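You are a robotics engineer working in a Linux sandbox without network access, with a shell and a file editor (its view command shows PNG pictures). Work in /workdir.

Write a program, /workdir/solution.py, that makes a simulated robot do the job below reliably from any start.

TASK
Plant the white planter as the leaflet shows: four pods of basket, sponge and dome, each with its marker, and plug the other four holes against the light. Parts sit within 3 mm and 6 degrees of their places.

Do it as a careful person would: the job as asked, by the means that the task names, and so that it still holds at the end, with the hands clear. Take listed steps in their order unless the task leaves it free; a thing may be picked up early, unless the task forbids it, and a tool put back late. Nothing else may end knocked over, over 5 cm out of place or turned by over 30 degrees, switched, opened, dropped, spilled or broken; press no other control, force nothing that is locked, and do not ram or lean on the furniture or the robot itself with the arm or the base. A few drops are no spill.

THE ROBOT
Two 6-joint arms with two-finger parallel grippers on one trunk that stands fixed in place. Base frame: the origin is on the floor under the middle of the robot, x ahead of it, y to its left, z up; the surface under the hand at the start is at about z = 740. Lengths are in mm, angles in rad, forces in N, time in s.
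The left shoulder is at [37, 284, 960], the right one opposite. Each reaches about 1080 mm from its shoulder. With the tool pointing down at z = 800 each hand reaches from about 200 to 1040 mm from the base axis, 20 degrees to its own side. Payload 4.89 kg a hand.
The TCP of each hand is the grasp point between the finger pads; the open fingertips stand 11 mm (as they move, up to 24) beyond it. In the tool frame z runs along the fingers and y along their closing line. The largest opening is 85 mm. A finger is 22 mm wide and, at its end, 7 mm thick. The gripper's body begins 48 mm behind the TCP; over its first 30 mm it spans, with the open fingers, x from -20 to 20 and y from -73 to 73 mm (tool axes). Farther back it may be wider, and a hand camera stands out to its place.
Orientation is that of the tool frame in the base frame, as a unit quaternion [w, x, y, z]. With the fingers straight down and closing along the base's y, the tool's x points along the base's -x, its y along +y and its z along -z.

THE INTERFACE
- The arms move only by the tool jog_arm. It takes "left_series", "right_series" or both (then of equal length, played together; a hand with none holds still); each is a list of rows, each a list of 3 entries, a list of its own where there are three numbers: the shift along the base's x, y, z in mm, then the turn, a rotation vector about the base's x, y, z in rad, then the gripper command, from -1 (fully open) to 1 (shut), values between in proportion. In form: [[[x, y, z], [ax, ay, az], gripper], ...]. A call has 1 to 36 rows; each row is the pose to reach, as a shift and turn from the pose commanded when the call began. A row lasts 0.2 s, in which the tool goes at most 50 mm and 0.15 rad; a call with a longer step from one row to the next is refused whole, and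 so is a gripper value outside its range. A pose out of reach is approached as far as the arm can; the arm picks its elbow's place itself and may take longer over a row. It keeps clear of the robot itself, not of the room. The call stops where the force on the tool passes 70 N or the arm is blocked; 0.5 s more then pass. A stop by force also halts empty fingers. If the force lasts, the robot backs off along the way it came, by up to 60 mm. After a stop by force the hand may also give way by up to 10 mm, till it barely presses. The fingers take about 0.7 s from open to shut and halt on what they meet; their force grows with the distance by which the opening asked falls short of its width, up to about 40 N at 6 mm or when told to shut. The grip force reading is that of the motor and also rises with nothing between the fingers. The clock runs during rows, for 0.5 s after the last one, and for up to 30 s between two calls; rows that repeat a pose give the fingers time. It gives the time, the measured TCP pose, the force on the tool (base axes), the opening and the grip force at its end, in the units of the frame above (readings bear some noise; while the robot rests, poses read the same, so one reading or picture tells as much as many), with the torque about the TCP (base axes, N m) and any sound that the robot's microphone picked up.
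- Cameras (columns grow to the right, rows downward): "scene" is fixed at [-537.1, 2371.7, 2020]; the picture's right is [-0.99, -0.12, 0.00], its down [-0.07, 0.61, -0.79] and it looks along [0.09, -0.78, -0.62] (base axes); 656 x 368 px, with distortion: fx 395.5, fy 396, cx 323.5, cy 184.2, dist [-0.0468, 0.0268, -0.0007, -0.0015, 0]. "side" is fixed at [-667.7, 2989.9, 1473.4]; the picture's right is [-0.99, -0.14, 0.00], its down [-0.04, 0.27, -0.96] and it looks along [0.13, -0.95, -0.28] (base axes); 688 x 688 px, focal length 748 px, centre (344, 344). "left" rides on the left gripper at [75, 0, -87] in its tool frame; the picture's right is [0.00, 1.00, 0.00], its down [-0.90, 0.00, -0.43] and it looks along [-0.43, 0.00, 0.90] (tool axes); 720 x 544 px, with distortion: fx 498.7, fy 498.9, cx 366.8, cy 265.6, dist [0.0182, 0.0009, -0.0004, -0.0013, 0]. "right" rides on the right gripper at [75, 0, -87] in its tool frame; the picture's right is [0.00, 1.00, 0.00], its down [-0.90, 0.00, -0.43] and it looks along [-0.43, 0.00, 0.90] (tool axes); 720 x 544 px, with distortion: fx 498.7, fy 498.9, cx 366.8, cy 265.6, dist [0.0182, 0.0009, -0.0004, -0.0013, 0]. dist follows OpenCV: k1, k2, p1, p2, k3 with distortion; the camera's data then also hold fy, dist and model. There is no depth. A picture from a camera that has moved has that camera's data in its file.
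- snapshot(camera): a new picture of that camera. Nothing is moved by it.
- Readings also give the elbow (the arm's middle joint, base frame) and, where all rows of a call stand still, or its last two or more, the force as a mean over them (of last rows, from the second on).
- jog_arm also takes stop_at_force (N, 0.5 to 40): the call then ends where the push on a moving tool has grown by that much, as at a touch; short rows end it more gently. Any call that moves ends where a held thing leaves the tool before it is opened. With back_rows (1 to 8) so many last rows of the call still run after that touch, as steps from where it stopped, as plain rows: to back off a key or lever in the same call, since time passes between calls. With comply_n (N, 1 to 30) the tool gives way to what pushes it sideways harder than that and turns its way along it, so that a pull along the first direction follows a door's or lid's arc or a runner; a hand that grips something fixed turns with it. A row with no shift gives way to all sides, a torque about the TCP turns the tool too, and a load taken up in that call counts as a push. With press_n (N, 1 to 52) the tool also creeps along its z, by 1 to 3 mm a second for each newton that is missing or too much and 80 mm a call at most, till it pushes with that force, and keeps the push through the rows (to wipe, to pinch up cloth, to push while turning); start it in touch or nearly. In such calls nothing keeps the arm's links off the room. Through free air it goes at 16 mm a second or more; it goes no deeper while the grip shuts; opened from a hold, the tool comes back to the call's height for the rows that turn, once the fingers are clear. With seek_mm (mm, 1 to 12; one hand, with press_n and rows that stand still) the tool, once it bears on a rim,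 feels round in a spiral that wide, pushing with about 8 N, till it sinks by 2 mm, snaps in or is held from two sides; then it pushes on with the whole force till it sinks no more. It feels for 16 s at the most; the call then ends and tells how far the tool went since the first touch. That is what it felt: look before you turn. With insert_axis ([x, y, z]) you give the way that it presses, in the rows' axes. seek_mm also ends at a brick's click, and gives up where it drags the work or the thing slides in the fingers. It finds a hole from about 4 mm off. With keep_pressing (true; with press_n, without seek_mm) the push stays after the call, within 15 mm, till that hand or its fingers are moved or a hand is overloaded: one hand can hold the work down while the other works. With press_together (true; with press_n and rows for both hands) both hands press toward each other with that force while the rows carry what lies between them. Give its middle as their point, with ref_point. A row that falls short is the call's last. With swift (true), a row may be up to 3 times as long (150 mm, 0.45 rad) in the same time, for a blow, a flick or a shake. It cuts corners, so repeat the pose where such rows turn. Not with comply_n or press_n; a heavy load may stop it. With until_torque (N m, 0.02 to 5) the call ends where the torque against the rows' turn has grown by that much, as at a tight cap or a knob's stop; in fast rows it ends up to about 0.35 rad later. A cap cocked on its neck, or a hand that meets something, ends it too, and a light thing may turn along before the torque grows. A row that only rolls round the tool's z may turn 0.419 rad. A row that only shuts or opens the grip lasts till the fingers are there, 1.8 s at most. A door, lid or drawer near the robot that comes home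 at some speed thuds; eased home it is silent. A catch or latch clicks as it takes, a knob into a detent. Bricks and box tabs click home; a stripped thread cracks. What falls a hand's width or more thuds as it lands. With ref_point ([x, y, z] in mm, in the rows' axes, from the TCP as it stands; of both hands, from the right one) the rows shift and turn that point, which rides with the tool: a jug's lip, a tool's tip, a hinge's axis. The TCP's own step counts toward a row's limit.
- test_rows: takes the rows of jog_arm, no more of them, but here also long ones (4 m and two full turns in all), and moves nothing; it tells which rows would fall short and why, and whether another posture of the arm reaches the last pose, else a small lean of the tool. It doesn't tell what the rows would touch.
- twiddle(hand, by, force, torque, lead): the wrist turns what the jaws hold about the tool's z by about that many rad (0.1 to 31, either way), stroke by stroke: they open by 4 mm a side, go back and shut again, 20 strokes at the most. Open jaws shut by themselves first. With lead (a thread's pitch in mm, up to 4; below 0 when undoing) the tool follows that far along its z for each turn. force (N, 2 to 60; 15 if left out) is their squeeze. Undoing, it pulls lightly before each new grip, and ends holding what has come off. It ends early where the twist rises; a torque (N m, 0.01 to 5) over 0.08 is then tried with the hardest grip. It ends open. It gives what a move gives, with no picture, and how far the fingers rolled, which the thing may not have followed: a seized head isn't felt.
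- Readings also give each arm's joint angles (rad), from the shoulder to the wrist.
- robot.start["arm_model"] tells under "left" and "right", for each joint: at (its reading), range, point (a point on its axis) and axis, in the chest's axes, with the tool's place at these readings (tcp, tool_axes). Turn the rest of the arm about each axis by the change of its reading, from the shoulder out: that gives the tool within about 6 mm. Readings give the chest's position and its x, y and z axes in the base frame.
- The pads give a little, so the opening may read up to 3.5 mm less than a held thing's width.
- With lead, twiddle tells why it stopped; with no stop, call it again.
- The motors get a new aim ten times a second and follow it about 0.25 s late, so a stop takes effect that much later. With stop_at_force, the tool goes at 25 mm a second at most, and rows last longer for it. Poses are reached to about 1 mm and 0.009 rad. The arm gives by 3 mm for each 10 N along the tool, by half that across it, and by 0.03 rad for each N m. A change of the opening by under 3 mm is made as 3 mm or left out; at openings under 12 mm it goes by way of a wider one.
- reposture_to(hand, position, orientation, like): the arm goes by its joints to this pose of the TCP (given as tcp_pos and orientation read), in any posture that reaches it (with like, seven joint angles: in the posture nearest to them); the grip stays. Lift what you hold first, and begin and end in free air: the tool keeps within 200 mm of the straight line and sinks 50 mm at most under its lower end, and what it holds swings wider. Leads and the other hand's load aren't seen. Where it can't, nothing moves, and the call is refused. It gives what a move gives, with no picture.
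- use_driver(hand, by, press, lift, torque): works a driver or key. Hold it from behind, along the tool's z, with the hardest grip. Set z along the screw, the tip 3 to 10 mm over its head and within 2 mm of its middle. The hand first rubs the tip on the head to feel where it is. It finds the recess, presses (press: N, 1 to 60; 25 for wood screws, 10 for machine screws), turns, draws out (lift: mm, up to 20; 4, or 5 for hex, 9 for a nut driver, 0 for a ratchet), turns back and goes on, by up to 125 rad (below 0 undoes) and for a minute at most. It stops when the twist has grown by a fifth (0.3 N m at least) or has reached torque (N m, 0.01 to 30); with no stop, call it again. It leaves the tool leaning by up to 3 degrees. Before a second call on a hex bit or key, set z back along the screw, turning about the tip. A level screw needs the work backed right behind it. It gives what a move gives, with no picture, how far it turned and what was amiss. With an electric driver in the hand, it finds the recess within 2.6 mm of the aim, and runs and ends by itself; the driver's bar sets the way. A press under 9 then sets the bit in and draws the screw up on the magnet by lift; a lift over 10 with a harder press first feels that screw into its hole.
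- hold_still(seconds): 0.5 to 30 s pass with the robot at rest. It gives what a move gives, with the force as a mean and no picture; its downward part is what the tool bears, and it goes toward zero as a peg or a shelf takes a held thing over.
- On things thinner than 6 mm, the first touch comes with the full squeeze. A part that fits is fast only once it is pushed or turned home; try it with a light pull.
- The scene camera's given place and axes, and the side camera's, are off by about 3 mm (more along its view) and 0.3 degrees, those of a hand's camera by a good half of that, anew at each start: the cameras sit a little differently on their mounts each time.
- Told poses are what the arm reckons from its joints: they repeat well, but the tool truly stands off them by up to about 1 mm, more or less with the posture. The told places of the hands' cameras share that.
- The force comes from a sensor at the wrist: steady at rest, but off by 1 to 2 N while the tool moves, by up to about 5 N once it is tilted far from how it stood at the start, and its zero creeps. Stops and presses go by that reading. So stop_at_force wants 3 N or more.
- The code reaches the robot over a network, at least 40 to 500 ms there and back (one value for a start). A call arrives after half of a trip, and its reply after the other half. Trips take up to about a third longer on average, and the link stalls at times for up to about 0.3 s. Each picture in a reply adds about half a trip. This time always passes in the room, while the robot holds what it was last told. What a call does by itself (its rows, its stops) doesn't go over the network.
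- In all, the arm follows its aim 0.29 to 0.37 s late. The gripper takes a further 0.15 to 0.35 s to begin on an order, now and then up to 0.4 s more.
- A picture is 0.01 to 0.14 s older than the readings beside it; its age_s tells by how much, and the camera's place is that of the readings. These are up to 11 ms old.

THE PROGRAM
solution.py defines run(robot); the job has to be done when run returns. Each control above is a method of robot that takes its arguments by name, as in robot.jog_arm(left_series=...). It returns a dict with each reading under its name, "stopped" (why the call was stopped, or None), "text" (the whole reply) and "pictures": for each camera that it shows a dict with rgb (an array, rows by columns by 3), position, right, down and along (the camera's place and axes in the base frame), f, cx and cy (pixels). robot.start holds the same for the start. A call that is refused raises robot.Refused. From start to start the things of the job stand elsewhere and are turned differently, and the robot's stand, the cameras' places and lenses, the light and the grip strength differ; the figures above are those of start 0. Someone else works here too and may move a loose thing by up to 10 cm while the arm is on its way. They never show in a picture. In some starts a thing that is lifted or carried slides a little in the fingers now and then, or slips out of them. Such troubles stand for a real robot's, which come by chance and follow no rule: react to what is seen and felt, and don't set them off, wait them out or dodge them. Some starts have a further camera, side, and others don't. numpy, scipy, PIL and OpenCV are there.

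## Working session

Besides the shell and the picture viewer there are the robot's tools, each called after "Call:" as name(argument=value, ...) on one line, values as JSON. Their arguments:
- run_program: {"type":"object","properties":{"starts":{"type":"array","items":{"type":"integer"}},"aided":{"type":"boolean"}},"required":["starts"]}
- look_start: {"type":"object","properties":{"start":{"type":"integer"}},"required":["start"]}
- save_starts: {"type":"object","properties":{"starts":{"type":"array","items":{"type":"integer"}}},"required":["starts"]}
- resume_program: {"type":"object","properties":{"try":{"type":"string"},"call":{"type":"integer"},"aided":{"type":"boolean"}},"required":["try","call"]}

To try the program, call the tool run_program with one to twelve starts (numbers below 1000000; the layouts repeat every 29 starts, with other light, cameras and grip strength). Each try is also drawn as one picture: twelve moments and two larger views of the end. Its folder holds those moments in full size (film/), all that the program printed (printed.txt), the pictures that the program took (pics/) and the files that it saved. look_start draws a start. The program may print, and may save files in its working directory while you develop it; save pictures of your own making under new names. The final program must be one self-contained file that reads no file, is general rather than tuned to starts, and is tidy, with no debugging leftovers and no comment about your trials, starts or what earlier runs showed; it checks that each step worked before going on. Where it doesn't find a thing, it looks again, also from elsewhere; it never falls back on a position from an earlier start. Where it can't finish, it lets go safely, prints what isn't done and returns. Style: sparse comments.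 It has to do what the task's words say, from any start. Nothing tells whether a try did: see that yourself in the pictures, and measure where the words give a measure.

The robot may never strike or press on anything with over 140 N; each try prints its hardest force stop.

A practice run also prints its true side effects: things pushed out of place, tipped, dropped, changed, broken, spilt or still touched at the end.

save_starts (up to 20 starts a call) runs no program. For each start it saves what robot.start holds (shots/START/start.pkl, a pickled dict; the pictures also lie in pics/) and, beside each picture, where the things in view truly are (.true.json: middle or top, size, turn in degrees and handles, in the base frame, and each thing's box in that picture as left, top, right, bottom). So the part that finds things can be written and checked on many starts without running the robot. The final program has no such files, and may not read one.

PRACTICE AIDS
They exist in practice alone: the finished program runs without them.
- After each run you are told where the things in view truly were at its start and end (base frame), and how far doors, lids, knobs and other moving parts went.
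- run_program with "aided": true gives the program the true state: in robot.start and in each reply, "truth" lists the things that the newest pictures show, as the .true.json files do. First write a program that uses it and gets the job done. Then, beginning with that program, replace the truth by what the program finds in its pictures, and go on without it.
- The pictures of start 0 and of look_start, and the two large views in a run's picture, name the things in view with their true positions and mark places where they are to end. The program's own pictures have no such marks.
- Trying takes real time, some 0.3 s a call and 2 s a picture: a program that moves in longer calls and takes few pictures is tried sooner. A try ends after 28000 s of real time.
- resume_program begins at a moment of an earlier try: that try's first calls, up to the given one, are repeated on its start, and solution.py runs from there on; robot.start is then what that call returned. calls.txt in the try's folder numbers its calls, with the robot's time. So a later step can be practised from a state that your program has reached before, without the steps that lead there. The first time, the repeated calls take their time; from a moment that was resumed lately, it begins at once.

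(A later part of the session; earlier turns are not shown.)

Call:
run_program(starts=[182,165,166,167,168,169,170,171,172,173])

```text
start 182: the program ran to its end; ended at 1397 s after 589 calls; force stops 0; side effects: none; picture: runs/041_start182/film.png
truly, at the start (base frame, mm): white planter middle [520.0, 2.0, 787.0], turned -90.0 degrees; pod basket middle [367.0, 230.0, 773.0], turned -47.0 degrees; sown peat sponge middle [437.0, 382.0, 750.0], turned 23.0 degrees; pod dome middle [372.0, -164.0, 756.0], turned 140.0 degrees; hole plug middle [377.0, -303.0, 759.0], turned 33.0 degrees; basil marker middle [408.0, -407.0, 794.0], turned -87.0 degrees; pod basket middle [473.0, 251.0, 773.0], turned -90.0 degrees; sown peat sponge middle [473.0, 326.0, 768.0], turned -90.0 degrees; pod dome middle [472.0, -263.0, 765.0], turned -87.0 degrees; hole plug middle [476.0, -336.0, 759.0], turned -62.0 degrees; dill marker middle [480.0, -403.0, 794.0], turned -87.0 degrees; pod basket middle [586.0, 188.0, 755.0], turned 171.0 degrees; sown peat sponge middle [545.0, 326.0, 768.0], turned -90.0 degrees; pod dome middle [553.0, -181.0, 757.0], turned -161.0 degrees; hole plug middle [548.0, -332.0, 759.0], turned -37.0 degrees; thyme marker middle [552.0, -399.0, 794.0], turned -87.0 degrees
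truly, at the end (base frame, mm): white planter middle [520.0, 2.0, 787.0], turned -90.0 degrees; pod basket middle [490.0, 121.0, 810.0], turned -60.0 degrees; sown peat sponge middle [551.0, -95.0, 807.0], turned -62.0 degrees; pod dome middle [487.0, -23.0, 844.0], turned 158.0 degrees; hole plug middle [488.0, 49.0, 835.0], turned 90.0 degrees; basil marker middle [489.0, 91.0, 847.0], turned -90.0 degrees; pod basket middle [488.0, -23.0, 810.0], turned -122.0 degrees; sown peat sponge middle [490.0, 121.0, 807.0], turned -100.0 degrees; pod dome middle [552.0, -94.0, 844.0], turned -71.0 degrees; hole plug middle [553.0, 121.0, 835.0], turned 90.0 degrees; dill marker middle [552.0, 18.0, 847.0], turned -90.0 degrees; pod basket middle [551.0, -94.0, 810.0], turned -160.0 degrees; sown peat sponge middle [488.0, -22.0, 807.0], turned -122.0 degrees; pod dome middle [489.0, 122.0, 844.0], turned 44.0 degrees; hole plug middle [552.0, -23.0, 835.0], turned 89.0 degrees; thyme marker middle [487.0, -54.0, 847.0], turned -90.0 degrees

start 165: the program ran to its end; ended at 1371 s after 601 calls; force stops 0; side effects: none; picture: runs/041_start165/film.png
truly, at the start (base frame, mm): white planter middle [501.0, -23.0, 787.0], turned -31.0 degrees; pod basket middle [335.0, 196.0, 755.0], turned 128.0 degrees; sown peat sponge middle [371.0, 272.0, 768.0], turned -13.0 degrees; pod dome middle [391.0, -314.0, 765.0], turned -86.0 degrees; hole plug middle [391.0, -368.0, 759.0], turned -89.0 degrees; pod basket middle [473.0, 201.0, 773.0], turned -90.0 degrees; sown peat sponge middle [473.0, 276.0, 768.0], turned -90.0 degrees; pod dome middle [452.0, -281.0, 765.0], turned -153.0 degrees; hole plug middle [463.0, -366.0, 759.0], turned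 -64.0 degrees; dill marker middle [465.0, -433.0, 794.0], turned -89.0 degrees; pod basket middle [545.0, 201.0, 773.0], turned -90.0 degrees; sown peat sponge middle [545.0, 276.0, 768.0], turned -90.0 degrees; pod dome middle [530.0, -274.0, 765.0], turned -77.0 degrees; hole plug middle [535.0, -365.0, 759.0], turned -39.0 degrees; thyme marker middle [537.0, -432.0, 794.0], turned -89.0 degrees; pod basket middle [617.0, 201.0, 773.0], turned -90.0 degrees
truly, at the end (base frame, mm): white planter middle [501.0, -23.0, 787.0], turned -31.0 degrees; pod basket middle [600.0, -45.0, 810.0], turned -36.0 degrees; sown peat sponge middle [381.0, 11.0, 807.0], turned -42.0 degrees; hole plug middle [569.0, -101.0, 835.0], turned 149.0 degrees; basil marker middle [409.0, -6.0, 847.0], turned -31.0 degrees; pod basket middle [382.0, 10.0, 810.0], turned -120.0 degrees; sown peat sponge middle [476.0, 29.0, 807.0], turned -122.0 degrees; hole plug middle [539.0, -9.0, 835.0], turned -31.0 degrees; pod basket middle [477.0, 29.0, 810.0], turned -133.0 degrees; sown peat sponge middle [507.0, -64.0, 807.0], turned -120.0 degrees; pod dome middle [477.0, 29.0, 844.0], turned -48.0 degrees; hole plug middle [415.0, 65.0, 835.0], turned -31.0 degrees; thyme marker middle [533.0, -79.0, 847.0], turned -30.0 degrees; pod basket middle [507.0, -63.0, 810.0], turned -120.0 degrees; sown peat sponge middle [600.0, -45.0, 807.0], turned -119.0 degrees; pod dome middle [600.0, -45.0, 844.0], turned -138.0 degrees
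354 Trying again: the plug slipped out of the fingers
413 Trying again: the plug slipped out of the fingers
436 Trying again: the plug slipped out of the fingers

start 166: the program ran to its end; ended at 1204 s after 515 calls; force stops 0; side effects: none; picture: runs/041_start166/film.png
truly, at the start (base frame, mm): white planter middle [719.0, 1.0, 787.0], turned -90.0 degrees; pod basket middle [601.0, 251.0, 773.0], turned -90.0 degrees; sown peat sponge middle [588.0, 386.0, 750.0], turned 177.0 degrees; pod dome middle [567.0, -161.0, 756.0], turned 59.0 degrees; hole plug middle [601.0, -317.0, 759.0], turned -90.0 degrees; basil marker middle [601.0, -384.0, 794.0], turned -90.0 degrees; pod basket middle [673.0, 251.0, 773.0], turned -90.0 degrees; sown peat sponge middle [692.0, 357.0, 768.0], turned 27.0 degrees; pod dome middle [685.0, -188.0, 759.0], turned 13.0 degrees; hole plug middle [673.0, -317.0, 759.0], turned -65.0 degrees; dill marker middle [673.0, -384.0, 794.0], turned -90.0 degrees; pod basket middle [745.0, 251.0, 773.0], turned -90.0 degrees; sown peat sponge middle [745.0, 326.0, 768.0], turned -90.0 degrees; pod dome middle [745.0, -244.0, 765.0], turned -90.0 degrees; hole plug middle [737.0, -326.0, 759.0], turned 107.0 degrees; thyme marker middle [745.0, -384.0, 794.0], turned -90.0 degrees
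truly, at the end (base frame, mm): white planter middle [719.0, 0.0, 787.0], turned -90.0 degrees; pod basket middle [688.0, 120.0, 810.0], turned -105.0 degrees; sown peat sponge middle [749.0, -96.0, 807.0], turned -7.0 degrees; pod dome middle [749.0, -96.0, 844.0], turned 70.0 degrees; hole plug middle [751.0, 118.0, 835.0], turned -88.0 degrees; basil marker middle [687.0, 89.0, 847.0], turned -90.0 degrees; pod basket middle [687.0, -24.0, 810.0], turned -120.0 degrees; sown peat sponge middle [688.0, 120.0, 807.0], turned 25.0 degrees; pod dome middle [751.0, 48.0, 844.0], turned -90.0 degrees; hole plug middle [687.0, 48.0, 835.0], turned 90.0 degrees; dill marker middle [751.0, 17.0, 847.0], turned -89.0 degrees; pod basket middle [751.0, 48.0, 810.0], turned -105.0 degrees; sown peat sponge middle [687.0, -24.0, 807.0], turned -110.0 degrees; pod dome middle [686.0, -24.0, 844.0], turned -75.0 degrees; hole plug middle [751.0, -24.0, 835.0], turned -90.0 degrees; pod basket middle [750.0, -96.0, 810.0], turned 42.0 degrees
328 Trying again: the plug is no longer where it was
397 Trying again: the plug is no longer where it was

start 167: the program ran to its end; ended at 1287 s after 564 calls; force stops 0; side effects: none; picture: runs/041_start167/film.png
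truly, at the start (base frame, mm): white planter middle [659.0, 19.0, 787.0], turned -92.0 degrees; pod basket middle [514.0, 215.0, 773.0], turned -80.0 degrees; sown peat sponge middle [522.0, 335.0, 768.0], turned -8.0 degrees; pod dome middle [504.0, -159.0, 756.0], turned 158.0 degrees; hole plug middle [538.0, -334.0, 759.0], turned 21.0 degrees; basil marker middle [548.0, -406.0, 794.0], turned -86.0 degrees; pod basket middle [623.0, 251.0, 773.0], turned -90.0 degrees; sown peat sponge middle [623.0, 326.0, 768.0], turned -90.0 degrees; pod dome middle [573.0, -254.0, 765.0], turned -132.0 degrees; hole plug middle [615.0, -335.0, 759.0], turned -61.0 degrees; dill marker middle [620.0, -401.0, 794.0], turned -86.0 degrees; pod basket middle [695.0, 251.0, 773.0], turned -90.0 degrees; sown peat sponge middle [695.0, 326.0, 768.0], turned -90.0 degrees; pod dome middle [688.0, -229.0, 765.0], turned 74.0 degrees; hole plug middle [687.0, -330.0, 759.0], turned -36.0 degrees; thyme marker middle [692.0, -397.0, 794.0], turned -86.0 degrees
truly, at the end (base frame, mm): white planter middle [659.0, 18.0, 787.0], turned -92.0 degrees; pod basket middle [632.0, 138.0, 810.0], turned -93.0 degrees; sown peat sponge middle [632.0, 138.0, 807.0], turned -13.0 degrees; pod dome middle [626.0, -5.0, 844.0], turned -178.0 degrees; hole plug middle [628.0, 66.0, 835.0], turned 88.0 degrees; basil marker middle [631.0, 107.0, 847.0], turned -93.0 degrees; pod basket middle [693.0, 64.0, 810.0], turned -129.0 degrees; sown peat sponge middle [693.0, 64.0, 807.0], turned -106.0 degrees; pod dome middle [688.0, -79.0, 844.0], turned -115.0 degrees; hole plug middle [695.0, 135.0, 835.0], turned 88.0 degrees; dill marker middle [691.0, 33.0, 847.0], turned -92.0 degrees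; pod basket middle [626.0, -6.0, 810.0], turned -122.0 degrees; sown peat sponge middle [627.0, -5.0, 807.0], turned -123.0 degrees; pod dome middle [693.0, 64.0, 844.0], turned 105.0 degrees; hole plug middle [690.0, -7.0, 835.0], turned 88.0 degrees; thyme marker middle [625.0, -37.0, 847.0], turned -93.0 degrees
363 Trying again: the plug slipped out of the fingers
467 Trying again: the thyme marker slipped out of the fingers
486 Trying again: the thyme marker slipped out of the fingers

start 168: the program ran to its end; ended at 1329 s after 537 calls; force stops 0; side effects: none; picture: runs/041_start168/film.png
truly, at the start (base frame, mm): white planter middle [624.0, -24.0, 787.0], turned -87.0 degrees; pod basket middle [551.0, 189.0, 755.0], turned -131.0 degrees; sown peat sponge middle [551.0, 326.0, 768.0], turned -90.0 degrees; pod dome middle [523.0, -236.0, 765.0], turned 68.0 degrees; hole plug middle [497.0, -295.0, 755.0], turned 173.0 degrees; basil marker middle [551.0, -384.0, 794.0], turned -90.0 degrees; pod basket middle [623.0, 251.0, 773.0], turned -90.0 degrees; sown peat sponge middle [609.0, 355.0, 768.0], turned 150.0 degrees; pod dome middle [623.0, -244.0, 765.0], turned -90.0 degrees; hole plug middle [623.0, -317.0, 759.0], turned -65.0 degrees; dill marker middle [623.0, -384.0, 794.0], turned -90.0 degrees; pod basket middle [706.0, 285.0, 773.0], turned 113.0 degrees; sown peat sponge middle [672.0, 356.0, 768.0], turned -83.0 degrees; pod dome middle [705.0, -231.0, 765.0], turned -106.0 degrees; hole plug middle [695.0, -317.0, 759.0], turned -40.0 degrees; thyme marker middle [695.0, -384.0, 794.0], turned -90.0 degrees
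truly, at the end (base frame, mm): white planter middle [624.0, -24.0, 787.0], turned -87.0 degrees; pod basket middle [661.0, -118.0, 810.0], turned -94.0 degrees; sown peat sponge middle [585.0, 93.0, 807.0], turned -117.0 degrees; pod dome middle [654.0, 25.0, 844.0], turned 72.0 degrees; hole plug middle [598.0, -122.0, 835.0], turned -87.0 degrees; basil marker middle [587.0, 62.0, 847.0], turned -87.0 degrees; pod basket middle [586.0, 94.0, 810.0], turned -117.0 degrees; sown peat sponge middle [593.0, -49.0, 807.0], turned 120.0 degrees; pod dome middle [593.0, -50.0, 844.0], turned -114.0 degrees; hole plug middle [648.0, 97.0, 835.0], turned 93.0 degrees; dill marker middle [655.0, -6.0, 847.0], turned -86.0 degrees; pod basket middle [593.0, -50.0, 810.0], turned 83.0 degrees; sown peat sponge middle [653.0, 25.0, 807.0], turned -104.0 degrees; pod dome middle [661.0, -118.0, 844.0], turned -59.0 degrees; hole plug middle [589.0, 21.0, 835.0], turned 93.0 degrees; thyme marker middle [595.0, -81.0, 847.0], turned -87.0 degrees
128 Trying again: the basket slipped out of the fingers
268 Trying again: the dome is no longer where it was
333 Trying again: the dome is no longer where it was

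start 169: the program ran to its end; ended at 1115 s after 495 calls; force stops 0; side effects: none; picture: runs/041_start169/film.png
truly, at the start (base frame, mm): white planter middle [697.0, 3.0, 787.0], turned -90.0 degrees; pod basket middle [570.0, 275.0, 773.0], turned 108.0 degrees; sown peat sponge middle [621.0, 360.0, 768.0], turned -48.0 degrees; pod dome middle [561.0, -221.0, 765.0], turned -17.0 degrees; hole plug middle [546.0, -324.0, 755.0], turned -8.0 degrees; basil marker middle [598.0, -385.0, 794.0], turned -91.0 degrees; pod basket middle [673.0, 251.0, 773.0], turned -90.0 degrees; sown peat sponge middle [673.0, 326.0, 768.0], turned -90.0 degrees; pod dome middle [668.0, -192.0, 759.0], turned 77.0 degrees; hole plug middle [658.0, -282.0, 759.0], turned -179.0 degrees; dill marker middle [670.0, -387.0, 794.0], turned -91.0 degrees; pod basket middle [762.0, 217.0, 773.0], turned 61.0 degrees; sown peat sponge middle [727.0, 297.0, 768.0], turned -122.0 degrees; pod dome middle [745.0, -248.0, 765.0], turned -91.0 degrees; hole plug middle [743.0, -321.0, 759.0], turned -41.0 degrees; thyme marker middle [742.0, -388.0, 794.0], turned -91.0 degrees
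truly, at the end (base frame, mm): white planter middle [694.0, 4.0, 787.0], turned -91.0 degrees; pod basket middle [665.0, 124.0, 810.0], turned 92.0 degrees; sown peat sponge middle [665.0, 124.0, 807.0], turned -60.0 degrees; pod dome middle [724.0, -93.0, 844.0], turned -4.0 degrees; hole plug middle [726.0, -21.0, 835.0], turned 89.0 degrees; basil marker middle [663.0, 93.0, 847.0], turned -91.0 degrees; pod basket middle [662.0, -19.0, 810.0], turned -121.0 degrees; sown peat sponge middle [662.0, -20.0, 807.0], turned -121.0 degrees; pod dome middle [727.0, 51.0, 844.0], turned 17.0 degrees; hole plug middle [660.0, -92.0, 835.0], turned -91.0 degrees; dill marker middle [726.0, 19.0, 847.0], turned -90.0 degrees; pod basket middle [727.0, 51.0, 810.0], turned 18.0 degrees; sown peat sponge middle [727.0, 51.0, 807.0], turned -129.0 degrees; pod dome middle [662.0, -19.0, 844.0], turned -78.0 degrees; thyme marker middle [661.0, -51.0, 847.0], turned -91.0 degrees; pod basket middle [724.0, -93.0, 810.0], turned -28.0 degrees
315 Trying again: the arm stopped: fell short

start 170: the program ran to its end; ended at 1208 s after 489 calls; force stops 0; side effects: none; picture: runs/041_start170/film.png
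truly, at the start (base frame, mm): white planter middle [496.0, 18.0, 787.0], turned -86.0 degrees; pod basket middle [320.0, 252.0, 752.0], turned -98.0 degrees; sown peat sponge middle [389.0, 382.0, 750.0], turned 167.0 degrees; pod dome middle [342.0, -175.0, 756.0], turned 76.0 degrees; pod basket middle [473.0, 251.0, 773.0], turned -90.0 degrees; sown peat sponge middle [492.0, 355.0, 768.0], turned -154.0 degrees; pod dome middle [443.0, -246.0, 765.0], turned -127.0 degrees; hole plug middle [473.0, -317.0, 759.0], turned -65.0 degrees; pod basket middle [538.0, 217.0, 773.0], turned 7.0 degrees; sown peat sponge middle [569.0, 389.0, 750.0], turned 175.0 degrees; pod basket middle [622.0, 152.0, 764.0], turned 96.0 degrees; sown peat sponge middle [617.0, 326.0, 768.0], turned -90.0 degrees; pod dome middle [614.0, -189.0, 759.0], turned -10.0 degrees; hole plug middle [623.0, -270.0, 759.0], turned -158.0 degrees; mint marker middle [617.0, -384.0, 794.0], turned -90.0 degrees; dome board middle [509.0, -309.0, 759.0], turned -90.0 degrees
truly, at the end (base frame, mm): white planter middle [496.0, 18.0, 787.0], turned -86.0 degrees; pod basket middle [535.0, -76.0, 810.0], turned 10.0 degrees; sown peat sponge middle [467.0, -10.0, 807.0], turned 89.0 degrees; pod dome middle [467.0, -9.0, 844.0], turned 94.0 degrees; hole plug middle [519.0, 139.0, 835.0], turned 94.0 degrees; pod basket middle [456.0, 134.0, 810.0], turned -116.0 degrees; sown peat sponge middle [456.0, 134.0, 807.0], turned -172.0 degrees; pod basket middle [526.0, 67.0, 810.0], turned -59.0 degrees; sown peat sponge middle [536.0, -77.0, 807.0], turned 15.0 degrees; pod dome middle [525.0, 67.0, 844.0], turned -34.0 degrees; hole plug middle [530.0, -4.0, 835.0], turned 94.0 degrees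; pod basket middle [467.0, -9.0, 810.0], turned 57.0 degrees; sown peat sponge middle [526.0, 67.0, 807.0], turned -120.0 degrees; pod dome middle [456.0, 135.0, 844.0], turned -52.0 degrees; hole plug middle [471.0, -81.0, 835.0], turned -86.0 degrees; dome board middle [509.0, -309.0, 759.0], turned -90.0 degrees

start 171: the program ran to its end; ended at 1360 s after 499 calls; force stops 0; side effects: none; picture: runs/041_start171/film.png
truly, at the start (base frame, mm): white planter middle [702.0, 11.0, 787.0], turned -79.0 degrees; pod basket middle [496.0, 188.0, 755.0], turned 167.0 degrees; sown peat sponge middle [489.0, 349.0, 750.0], turned -92.0 degrees; pod dome middle [507.0, -166.0, 756.0], turned -108.0 degrees; hole plug middle [543.0, -335.0, 759.0], turned -90.0 degrees; basil marker middle [543.0, -402.0, 794.0], turned -90.0 degrees; pod basket middle [623.0, 251.0, 773.0], turned -90.0 degrees; sown peat sponge middle [603.0, 385.0, 750.0], turned 180.0 degrees; pod dome middle [600.0, -235.0, 765.0], turned -113.0 degrees; hole plug middle [615.0, -335.0, 759.0], turned -65.0 degrees; dill marker middle [615.0, -402.0, 794.0], turned -90.0 degrees; pod basket middle [695.0, 251.0, 773.0], turned -90.0 degrees; sown peat sponge middle [695.0, 326.0, 768.0], turned -90.0 degrees; pod dome middle [686.0, -261.0, 765.0], turned -90.0 degrees; hole plug middle [687.0, -334.0, 759.0], turned -40.0 degrees; thyme marker middle [687.0, -401.0, 794.0], turned -90.0 degrees
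truly, at the end (base frame, mm): white planter middle [702.0, 11.0, 787.0], turned -79.0 degrees; pod basket middle [752.0, -78.0, 810.0], turned -90.0 degrees; sown peat sponge middle [675.0, -20.0, 807.0], turned 66.0 degrees; pod dome middle [675.0, -19.0, 844.0], turned -77.0 degrees; hole plug middle [711.0, 135.0, 835.0], turned 101.0 degrees; pod basket middle [648.0, 121.0, 810.0], turned -109.0 degrees; sown peat sponge middle [751.0, -78.0, 807.0], turned 56.0 degrees; pod dome middle [752.0, -78.0, 844.0], turned -101.0 degrees; hole plug middle [661.0, 52.0, 835.0], turned 101.0 degrees; pod basket middle [725.0, 63.0, 810.0], turned -109.0 degrees; sown peat sponge middle [649.0, 121.0, 807.0], turned -109.0 degrees; pod dome middle [725.0, 64.0, 844.0], turned -64.0 degrees; hole plug middle [738.0, -8.0, 835.0], turned 101.0 degrees; pod basket middle [675.0, -19.0, 810.0], turned -109.0 degrees; sown peat sponge middle [725.0, 63.0, 807.0], turned -109.0 degrees; pod dome middle [648.0, 122.0, 844.0], turned -41.0 degrees

start 172: the program ran to its end; ended at 1378 s after 604 calls; force stops 0; side effects: none; picture: runs/041_start172/film.png
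truly, at the start (base frame, mm): white planter middle [650.0, -71.0, 787.0], turned -30.0 degrees; pod basket middle [471.0, 110.0, 752.0], turned 90.0 degrees; sown peat sponge middle [551.0, 226.0, 768.0], turned -90.0 degrees; pod dome middle [527.0, -259.0, 756.0], turned -37.0 degrees; hole plug middle [500.0, -382.0, 755.0], turned 73.0 degrees; basil marker middle [551.0, -484.0, 794.0], turned -90.0 degrees; pod basket middle [623.0, 151.0, 773.0], turned -90.0 degrees; sown peat sponge middle [589.0, 282.0, 750.0], turned -3.0 degrees; pod dome middle [622.0, -290.0, 760.0], turned 166.0 degrees; hole plug middle [623.0, -417.0, 759.0], turned -65.0 degrees; dill marker middle [623.0, -484.0, 794.0], turned -90.0 degrees; pod basket middle [695.0, 151.0, 773.0], turned -90.0 degrees; sown peat sponge middle [703.0, 295.0, 750.0], turned -17.0 degrees; pod dome middle [679.0, -339.0, 765.0], turned 92.0 degrees; hole plug middle [710.0, -428.0, 759.0], turned 91.0 degrees; thyme marker middle [695.0, -484.0, 794.0], turned -90.0 degrees
truly, at the end (base frame, mm): white planter middle [650.0, -71.0, 787.0], turned -30.0 degrees; pod basket middle [750.0, -91.0, 810.0], turned -165.0 degrees; sown peat sponge middle [532.0, -38.0, 807.0], turned -114.0 degrees; pod dome middle [749.0, -92.0, 844.0], turned -11.0 degrees; hole plug middle [564.0, 17.0, 835.0], turned -30.0 degrees; pod basket middle [532.0, -38.0, 810.0], turned -121.0 degrees; sown peat sponge middle [750.0, -91.0, 807.0], turned 178.0 degrees; hole plug middle [718.0, -147.0, 835.0], turned -30.0 degrees; pod basket middle [626.0, -20.0, 810.0], turned -120.0 degrees; sown peat sponge middle [655.0, -111.0, 807.0], turned 146.0 degrees; hole plug middle [593.0, -76.0, 835.0], turned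 152.0 degrees; thyme marker middle [682.0, -127.0, 847.0], turned -30.0 degrees; pod basket middle [655.0, -111.0, 810.0], turned 141.0 degrees; sown peat sponge middle [626.0, -19.0, 807.0], turned -121.0 degrees; pod dome middle [656.0, -111.0, 844.0], turned -63.0 degrees; hole plug middle [688.0, -55.0, 835.0], turned -30.0 degrees
truly, parts that move: brown carton front bottom flap turns from 90 (shut) to 0 (open) degrees: 0 at the start, 0 to 0 on the way, 0 at the end
216 Trying again: the dome is no longer where it was
284 Trying again: the dome is no longer where it was
447 Trying again: the thyme marker slipped out of the fingers
508 Trying again: the thyme marker slipped out of the fingers

start 173: the program ran to its end; ended at 1324 s after 536 calls; force stops 0; side effects: none; picture: runs/041_start173/film.png
truly, at the start (base frame, mm): white planter middle [590.0, 19.0, 787.0], turned 99.0 degrees; pod basket middle [444.0, 186.0, 755.0], turned 12.0 degrees; sown peat sponge middle [451.0, 326.0, 768.0], turned -90.0 degrees; pod dome middle [410.0, -189.0, 760.0], turned -176.0 degrees; hole plug middle [440.0, -275.0, 759.0], turned 67.0 degrees; basil marker middle [451.0, -384.0, 794.0], turned -90.0 degrees; pod basket middle [523.0, 251.0, 773.0], turned -90.0 degrees; sown peat sponge middle [523.0, 326.0, 768.0], turned -90.0 degrees; pod dome middle [491.0, -183.0, 756.0], turned -87.0 degrees; hole plug middle [523.0, -317.0, 759.0], turned -65.0 degrees; dill marker middle [523.0, -384.0, 794.0], turned -90.0 degrees; pod basket middle [595.0, 251.0, 773.0], turned -90.0 degrees; sown peat sponge middle [611.0, 383.0, 750.0], turned -38.0 degrees; pod dome middle [614.0, -188.0, 757.0], turned -101.0 degrees; hole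 plug middle [595.0, -317.0, 759.0], turned -40.0 degrees; thyme marker middle [595.0, -384.0, 794.0], turned -90.0 degrees
truly, at the end (base frame, mm): white planter middle [590.0, 19.0, 787.0], turned 99.0 degrees; pod basket middle [640.0, -93.0, 810.0], turned 63.0 degrees; sown peat sponge middle [544.0, 110.0, 807.0], turned -111.0 degrees; pod dome middle [619.0, 49.0, 844.0], turned 52.0 degrees; hole plug middle [606.0, 121.0, 835.0], turned 99.0 degrees; basil marker middle [635.0, -63.0, 847.0], turned 99.0 degrees; pod basket middle [544.0, 110.0, 810.0], turned -111.0 degrees; sown peat sponge middle [618.0, 49.0, 807.0], turned -112.0 degrees; pod dome middle [566.0, -32.0, 844.0], turned -156.0 degrees; hole plug middle [555.0, 39.0, 835.0], turned 99.0 degrees; dill marker middle [561.0, -1.0, 847.0], turned 99.0 degrees; pod basket middle [619.0, 49.0, 810.0], turned -112.0 degrees; sown peat sponge middle [640.0, -93.0, 807.0], turned 176.0 degrees; pod dome middle [639.0, -93.0, 844.0], turned -168.0 degrees; hole plug middle [577.0, -103.0, 835.0], turned 98.0 degrees; thyme marker middle [613.0, 80.0, 847.0], turned 99.0 degrees
377 Trying again: the plug was not gripped
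409 Trying again: the plug is no longer where it was
```

```bash
cd /workdir; ls runs | tail -12; cat dev/sum.py; python dev/sum.py 041 | cut -c1-200 | head -70
```

```text
040_start163
040_start164
041_start165
041_start166
041_start167
041_start168
041_start169
041_start170
041_start171
041_start172
041_start173
041_start182
import sys,glob,re
# sum.py RUN : the log without the routine lines
for d in sorted(glob.glob('/workdir/runs/%s*'%sys.argv[1])):
    print('==',d.split('/')[-1]); L=open(d+'/dev.txt').read().split('\n'); keep=set()
    for i,l in enumerate(L):
        odd=any(w in l for w in('>>','CHAOS','heard','Traceback','Error','File ','look_around','end real','False','sank','search'))
        if 'examine' in l:
            m=re.search(r' t(\d+) az.* m([\d.]+)',l); t=re.search(r'true d\[(.*?)\] t(\d+)',l)
            odd=float(m[2])>.3 or int(m[1])>0 and '-t' in sys.argv or t and (max(abs(float(x)) for x in t[1].split(','))>2.5 or abs(int(t[2])-int(m[1]))>5)
        if 'held [' in l and 'true-prior' in l:
            a=[float(x) for x in re.search(r'held \[(.*?)\]',l)[1].split()]; b=[float(x) for x in re.search(r'tool\) \[(.*?)\]',l)[1].split(',')]
            odd=max(abs(x-y) for x,y in zip(a,b))>2.5
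        if odd: keep.add(i)
        if '>> Trying' in l and 'slipped' not in l: keep.update([i-1,i-2])
    known=set(); idle=0; last=None
    for i,l in enumerate(L):
        if 'look_around' in l or ' scan ' in l:
            now=set(re.findall(r'\w+\(-?\d+,-?\d+ t\d+ m[\d.-]+\)',l)); new=[q for q in now if q not in known and not any(q[:4]==k[:4] and abs(int(re.findall(r'-?\d+',q)[0])-int(re.findall(r'-?\d+',k)[0]))<4 and abs(int(re.findall(r'-?\d+',q)[1])-int(re.findall(r'-?\d+',k)[1]))<4 for k in known)]; known=now
            if ' scan ' in l: continue
            if not new: idle+=1; continue
            l=l[:l.index(']',l.index('look_around'))+1]+' NEW '+' '.join(new)
        if i in keep and 'heard:  thud' not in l and 'slipped' not in l or 'slipped' in l and not any('CHAOS' in m for m in L[i-4:i]):
            if idle: print('   (%d looks, nothing new)'%idle); idle=0
            print(re.sub(r'stopped in row \d+ \(\w+ hand\): ','',l)[:150])
== 041_start165
[354 805] >> Trying again: the plug slipped out of the fingers
[360 818] look_around right [ 391. -367.  814.] NEW plug(419,-378 t0 m0.07)
[360 818] searched plug [ 391. -367.  814.] 230 lacking 0
[413 936] >> Trying again: the plug slipped out of the fingers
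[419 947] look_around right [ 504. -240.  838.] NEW plug(519,-304 t0 m0.09)
[419 947] searched plug [ 504. -240.  838.] 230 lacking 0
[436 994] >> Trying again: the plug slipped out of the fingers
   (1 looks, nothing new)
[443 1008] searched plug [ 519. -305.  807.] 230 lacking 0
[568 1287] in_place dill marker 3 False 0.52 
[572 1296] in_place dill marker 3 False 0.63 
[578 1308] look_around right [503.  13. 832.] NEW dill(503,12 t0 m0.16)
[578 1308] in_place mint marker 7 False 0.54 
[591 1347] in_place dill marker 3 False 0.58 
[596 1358] in_place mint marker 7 False 0.63 
[601 1371] end real 849s cpu 104s
== 041_start166
[283 632] in_place dome 3 False 0.52 
[287 639] in_place dome 3 False 0.34 
[293 651] look_around right [750.  49. 832.] NEW dome(750,48 t162 m0.46)
[325 751] examine plug [600.9, -316.8, 759.0] t0 az0 m0.10 
[325 751] plan c0.9 w3 open24 tool tilt 0 lean 0 twist -80 site 2 2.4s
[328 758] >> Trying again: the plug is no longer where it was
[328 758] searched plug [ 601. -317.  759.] 230 lacking 0
[386 893]    stopped: the force on the tool changed by as mu
[386 893] release plug [687.7, -95.8, 835.4] t0 az146 m0.00 F [0.1, 1.3, 1.8] w2.5
[397 920] >> Trying again: the plug is no longer where it was
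[403 936] look_around right [ 601. -317.  759.] NEW plug(657,-252 t0 m0.06)
[403 936] searched plug [ 601. -317.  759.] 230 lacking 0
[422 986]    stopped: it sank and bears again, or is held fro
[515 1204] end real 778s cpu 108s
== 041_start167
[346 770]    stopped: it sank and bears again, or is held fro
[363 808] >> Trying again: the plug slipped out of the fingers
[369 820] look_around right [ 687. -291.  924.] NEW plug(685,-289 t0 m0.05)
[369 820] searched plug [ 687. -291.  924.] 230 lacking 0
[467 1054] >> Trying again: the thyme marker slipped out of the fingers
[473 1066] look_around right [ 674. -270.  950.] NEW thym(658,-299 t94 m0.09)
[473 1066] searched thyme marker [ 674. -270.  950.] 230 lacking 0
[486 1096] >> Trying again: the thyme marker slipped out of the fingers
[492 1107] look_around right [ 658. -300.  808.] NEW thym(656,-304 t94 m0.08)
[492 1107] searched thyme marker [ 658. -300.  808.] 230 lacking 0
[564 1286] end real 796s cpu 93s
== 041_start168
[128 315] >> Trying again: the basket slipped out of the fingers
[135 332] look_around left [521. 449. 811.] NEW bask(550,515 t179 m0.17)
[135 332] searched basket [521. 449. 811.] 230 lacking 0
[264 644] examine dome [523.8, -236.0, 765.0] t0 az0 m0.18 
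[264 644] plan c0.2 w32.4 open32 tool tilt 0 lean 0 twist -6 site 4 1.3s
[268 656] >> Trying again: the dome is no longer where it was
[268 656] searched dome [ 524. -237.  765.] 230 lacking 0
[320 781] deck [-0.05 -0.1   0.01] 82
[322 786] release dome [586.5, 93.4, 844.1] t0 az96 m0.00 F [0.7, -0.5, 1.7] w33.5
[333 813] >> Trying again: the dome is no longer where it was
[339 829] look_around right [ 524. -236.  765.] NEW dome(564,-315 t0 m0.06)
[339 829] searched dome [ 524. -236.  765.] 230 lacking 0
[537 1329] end real 809s cpu 96s
== 041_start169
[311 675] deck [-0.11 -0.25  0.04] 70
[313 680]    stopped: the force on the tool changed by as muc
[315 699] >> Trying again: the arm stopped: fell short
[323 718] searched plug [ 659. -282.  759.] 230 lacking 0
[495 1115] end real 735s cpu 83s
== 041_start170
[489 1207] end real 738s cpu 79s
== 041_start171
[490 1334] in_place dill marker 3 False 0.59 
[494 1343] in_place mint marker 7 False 0.67 
[499 1359] end real 782s cpu 88s
```

View /workdir/runs/041_start182/film.png

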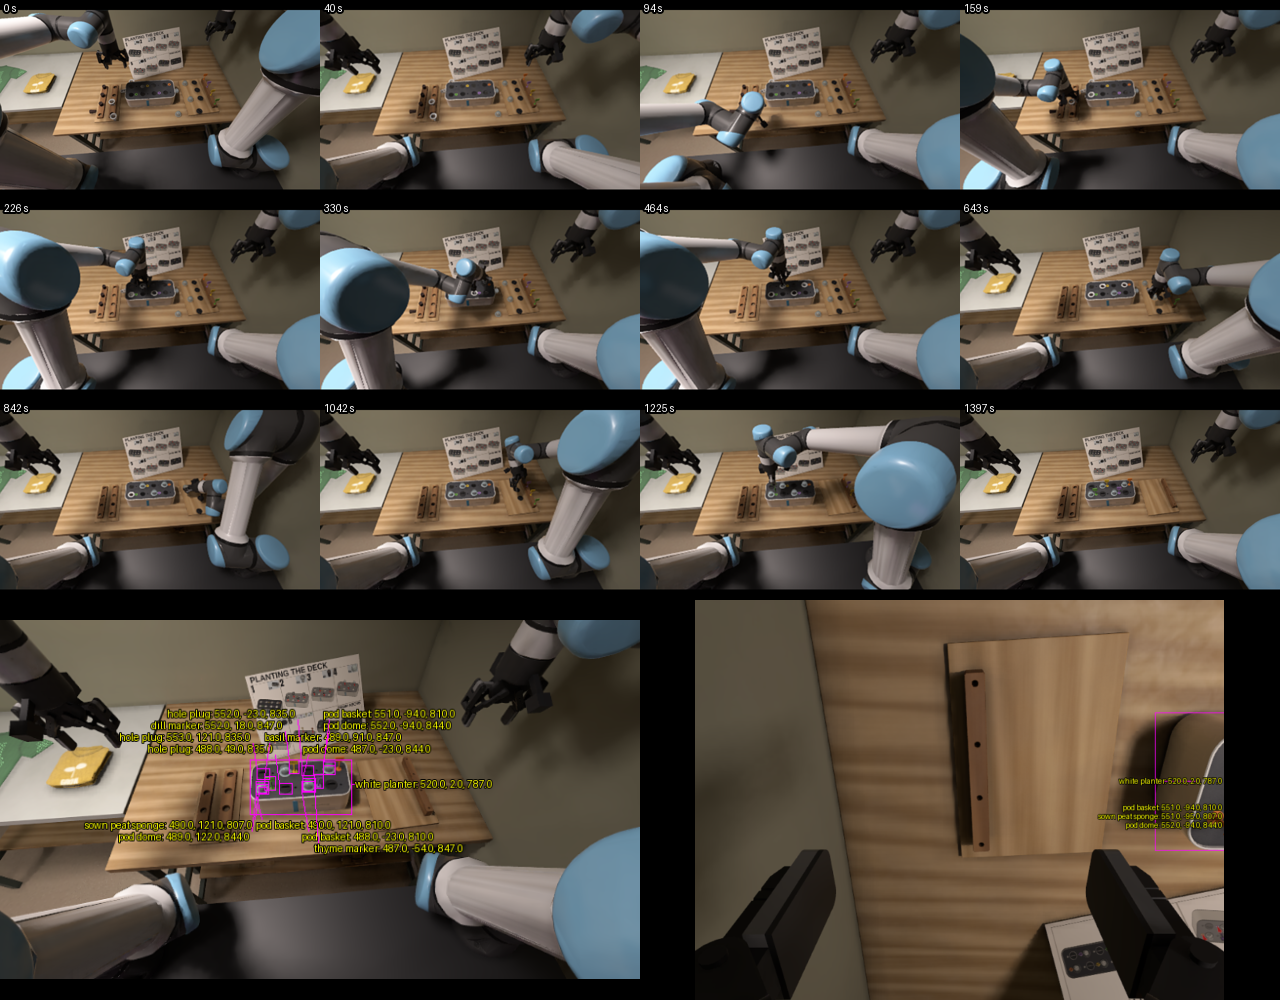

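```bash
cd /workdir; python dev/sum.py 041 | cut -c1-170 | sed -n '70,120p'; echo ----; grep -n "" runs/041_start166/dev.txt | awk -F'[][ ]' '$2>=270 && $2<=325' | cut -c1-170; echo ---; awk -F'[][ ]' '$2>=296 && $2<=345' runs/041_start169/dev.txt | cut -c1-190
```

```text
[499 1359] end real 782s cpu 88s
== 041_start172
[213 472] examine dome [526.9, -259.3, 756.0] t0 az0 m0.10 
[213 472] plan c0.2 w32.4 open32 tool tilt 0 lean 0 twist -3 site 0 0.7s
[216 480] >> Trying again: the dome is no longer where it was
[216 480] searched dome [ 527. -261.  756.] 230 lacking 0
[271 602] deck [ 0.17 -0.08  0.07] 78
[273 606] release dome [625.0, -19.4, 843.9] t0 az-81 m0.00 F [0.1, 0.0, 0.9] w32.8
[284 633] >> Trying again: the dome is no longer where it was
[290 648] look_around right [ 527. -259.  756.] NEW dome(578,-241 t0 m0.08)
[290 648] searched dome [ 527. -259.  756.] 230 lacking 0
[349 783]    stopped: it sank and bears again, or is held fro
[447 1001] >> Trying again: the thyme marker slipped out of the fingers
[453 1011] look_around right [ 686. -227.  950.] NEW thym(738,-245 t94 m0.08)
[453 1011] searched thyme marker [ 686. -227.  950.] 230 lacking 0
[508 1146] >> Trying again: the thyme marker slipped out of the fingers
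[514 1159] look_around right [ 640. -252.  934.] NEW thym(631,-278 t98 m0.08)
[514 1159] searched thyme marker [ 640. -252.  934.] 230 lacking 0
[598 1362] in_place mint marker 7 False 0.6 
[604 1378] end real 849s cpu 117s
== 041_start173
[287 682] in_place dome 4 False 0.57 
[291 690] in_place dome 4 False 0.36 
[297 702] look_around right [618.  49. 832.] NEW dome(617,49 t156 m0.48)
[371 918] examine plug [594.6, -317.2, 759.0] t0 az0 m0.13 
[371 918] plan c1.1 w3 open24 tool tilt 0 lean 0 twist -30 site 2 0.2s
[377 931] >> Trying again: the plug was not gripped
[379 935] searched plug [ 595. -318.  759.] 230 lacking 0
[395 972] deck [-0.2  -0.14  0.08] 93
[397 977] release plug [629.0, -22.3, 835.3] t0 az-105 m0.00 F [0.2, -0.1, 2.8] w2.5
[409 1009] >> Trying again: the plug is no longer where it was
[415 1025] look_around right [ 595. -317.  759.] NEW plug(525,-312 t0 m0.07)
[415 1025] searched plug [ 595. -317.  759.] 230 lacking 0
[536 1323] end real 852s cpu 132s
== 041_start182
[589 1397] end real 821s cpu 104s
----
87:[271 605] took ask33.6 w32.8 f0.4 [ 5.3 -0.  20.1]
88:[273 608] held [-0. -0.  0.] rot0.0 
89:[275 614] deck [-0.33 -0.25  0.06] 98
90:[277 619] release dome [750.7, 48.3, 844.0] t0 az-15 m0.00 F [0.4, 1.1, 2.4] w33.2
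91:[283 632] deck [-0.27  0.09 -0.03] 474
92:[283 632] in_place dome 0 True 0.93 
93:[283 632] in_place dome 3 False 0.52 
94:[287 639] in_place dome 3 False 0.34 
95:[293 651] deck [ 0.06 -0.06 -0.  ] 586
96:[293 651]   rims dome [750.8, 48.5, 840.5] t163 az-100 m0.46 0.51 3s 
97:[293 651] look_around right [750.  49. 832.] 25s dome(750,48 t162 m0.46) plug(736,-325 t0 m0.09) plug(837,-323 t0 m0.10) plug(672,-316 t0 m0.08) plug(600,-317 t0 m0.07
98:[293 651] in_place dome 4 True 0.85 
99:[293 651] in_place dome 7 True 0.99 
100:[299 683]   rims dome [750.9, 49.1, 847.2] t12 az-141 m0.25 0.79 3s 
101:[301 692]   rims dome [751.8, 49.6, 847.2] t11 az-140 m0.20 0.83 3s 
102:[301 692] examine dome [751.8, 49.6, 847.2] t11 az-140 m0.20 
103:[301 692] plan c0.6 w32.4 open32 tool tilt 11 lean 0 twist 46 site 3 0.7s
104:[308 715] took ask33.6 w33.5 f1.6 [ 0.3 -0.  18.8]
105:[310 719] held [-0.  0. -0.] rot0.0 
106:[312 722] deck [ 0.57  0.71 -0.03] 80
107:[314 726] release dome [751.0, 49.2, 844.1] t1 az83 m0.00 F [0.1, 0.0, 0.6] w33.5
108:[320 737] deck [-0.4  -0.24  0.14] 398
109:[320 737] in_place dome 0 True 0.9 
110:[320 737] in_place dome 3 True 0.96 
111:[320 737] in_place dome 4 True 0.73 
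112:[320 737] in_place dome 7 True 0.85 
113:[325 751] examine plug [600.9, -316.8, 759.0] t0 az0 m0.10 
114:[325 751] plan c0.9 w3 open24 tool tilt 0 lean 0 twist -80 site 2 2.4s
---
[296 641] deck [0.71 0.44 0.02] 494
[296 641] in_place dome 0 True 0.84 
[296 641] in_place dome 3 True 1.0 
[296 641] in_place dome 4 True 0.87 
[296 641] in_place dome 7 True 0.95 
[300 649] examine plug [657.4, -282.7, 759.0] t0 az0 m0.13 
[300 649] plan c0.5 w3 open24 tool tilt 0 lean 0 twist 2 site 1 0.9s
[307 666] took ask0.0 w2.4 f23.5 [-0.2  0.  25.7]
[309 669] held [ 0. -0.  0.] rot0.0 
[311 675] deck [-0.11 -0.25  0.04] 70
[313 680]    stopped: stopped in row 8 (right hand): the force on the tool changed by as muc
[315 699] >> Trying again: the arm stopped: fell short
[317 708]    stopped: stopped in row 9 (right hand): the force on the tool changed by as muc
[317 708] release plug [643.4, -274.5, 763.9] t1 az-112 m0.00 F [0.6, 0.6, 0.8] w2.4
[323 718] deck [-1.24 -2.34 -0.37] 508
[323 718] searched plug [ 659. -282.  759.] 230 lacking 0
[327 728] examine plug [743.2, -320.8, 759.0] t0 az0 m0.08 
[327 728] plan c0.6 w3 open24 tool tilt 0 lean 0 twist -40 site 1 0.5s
[334 745] took ask0.0 w2.4 f24.0 [ 0.3  0.  25.5]
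[337 750] held [-0.  0. -0.] rot0.0 
[339 756] deck [-0.29 -0.53  0.04] 71
[341 761] release plug [728.0, 122.6, 835.5] t0 az-99 m0.00 F [-1.2, 0.2, 3.6] w2.4
```

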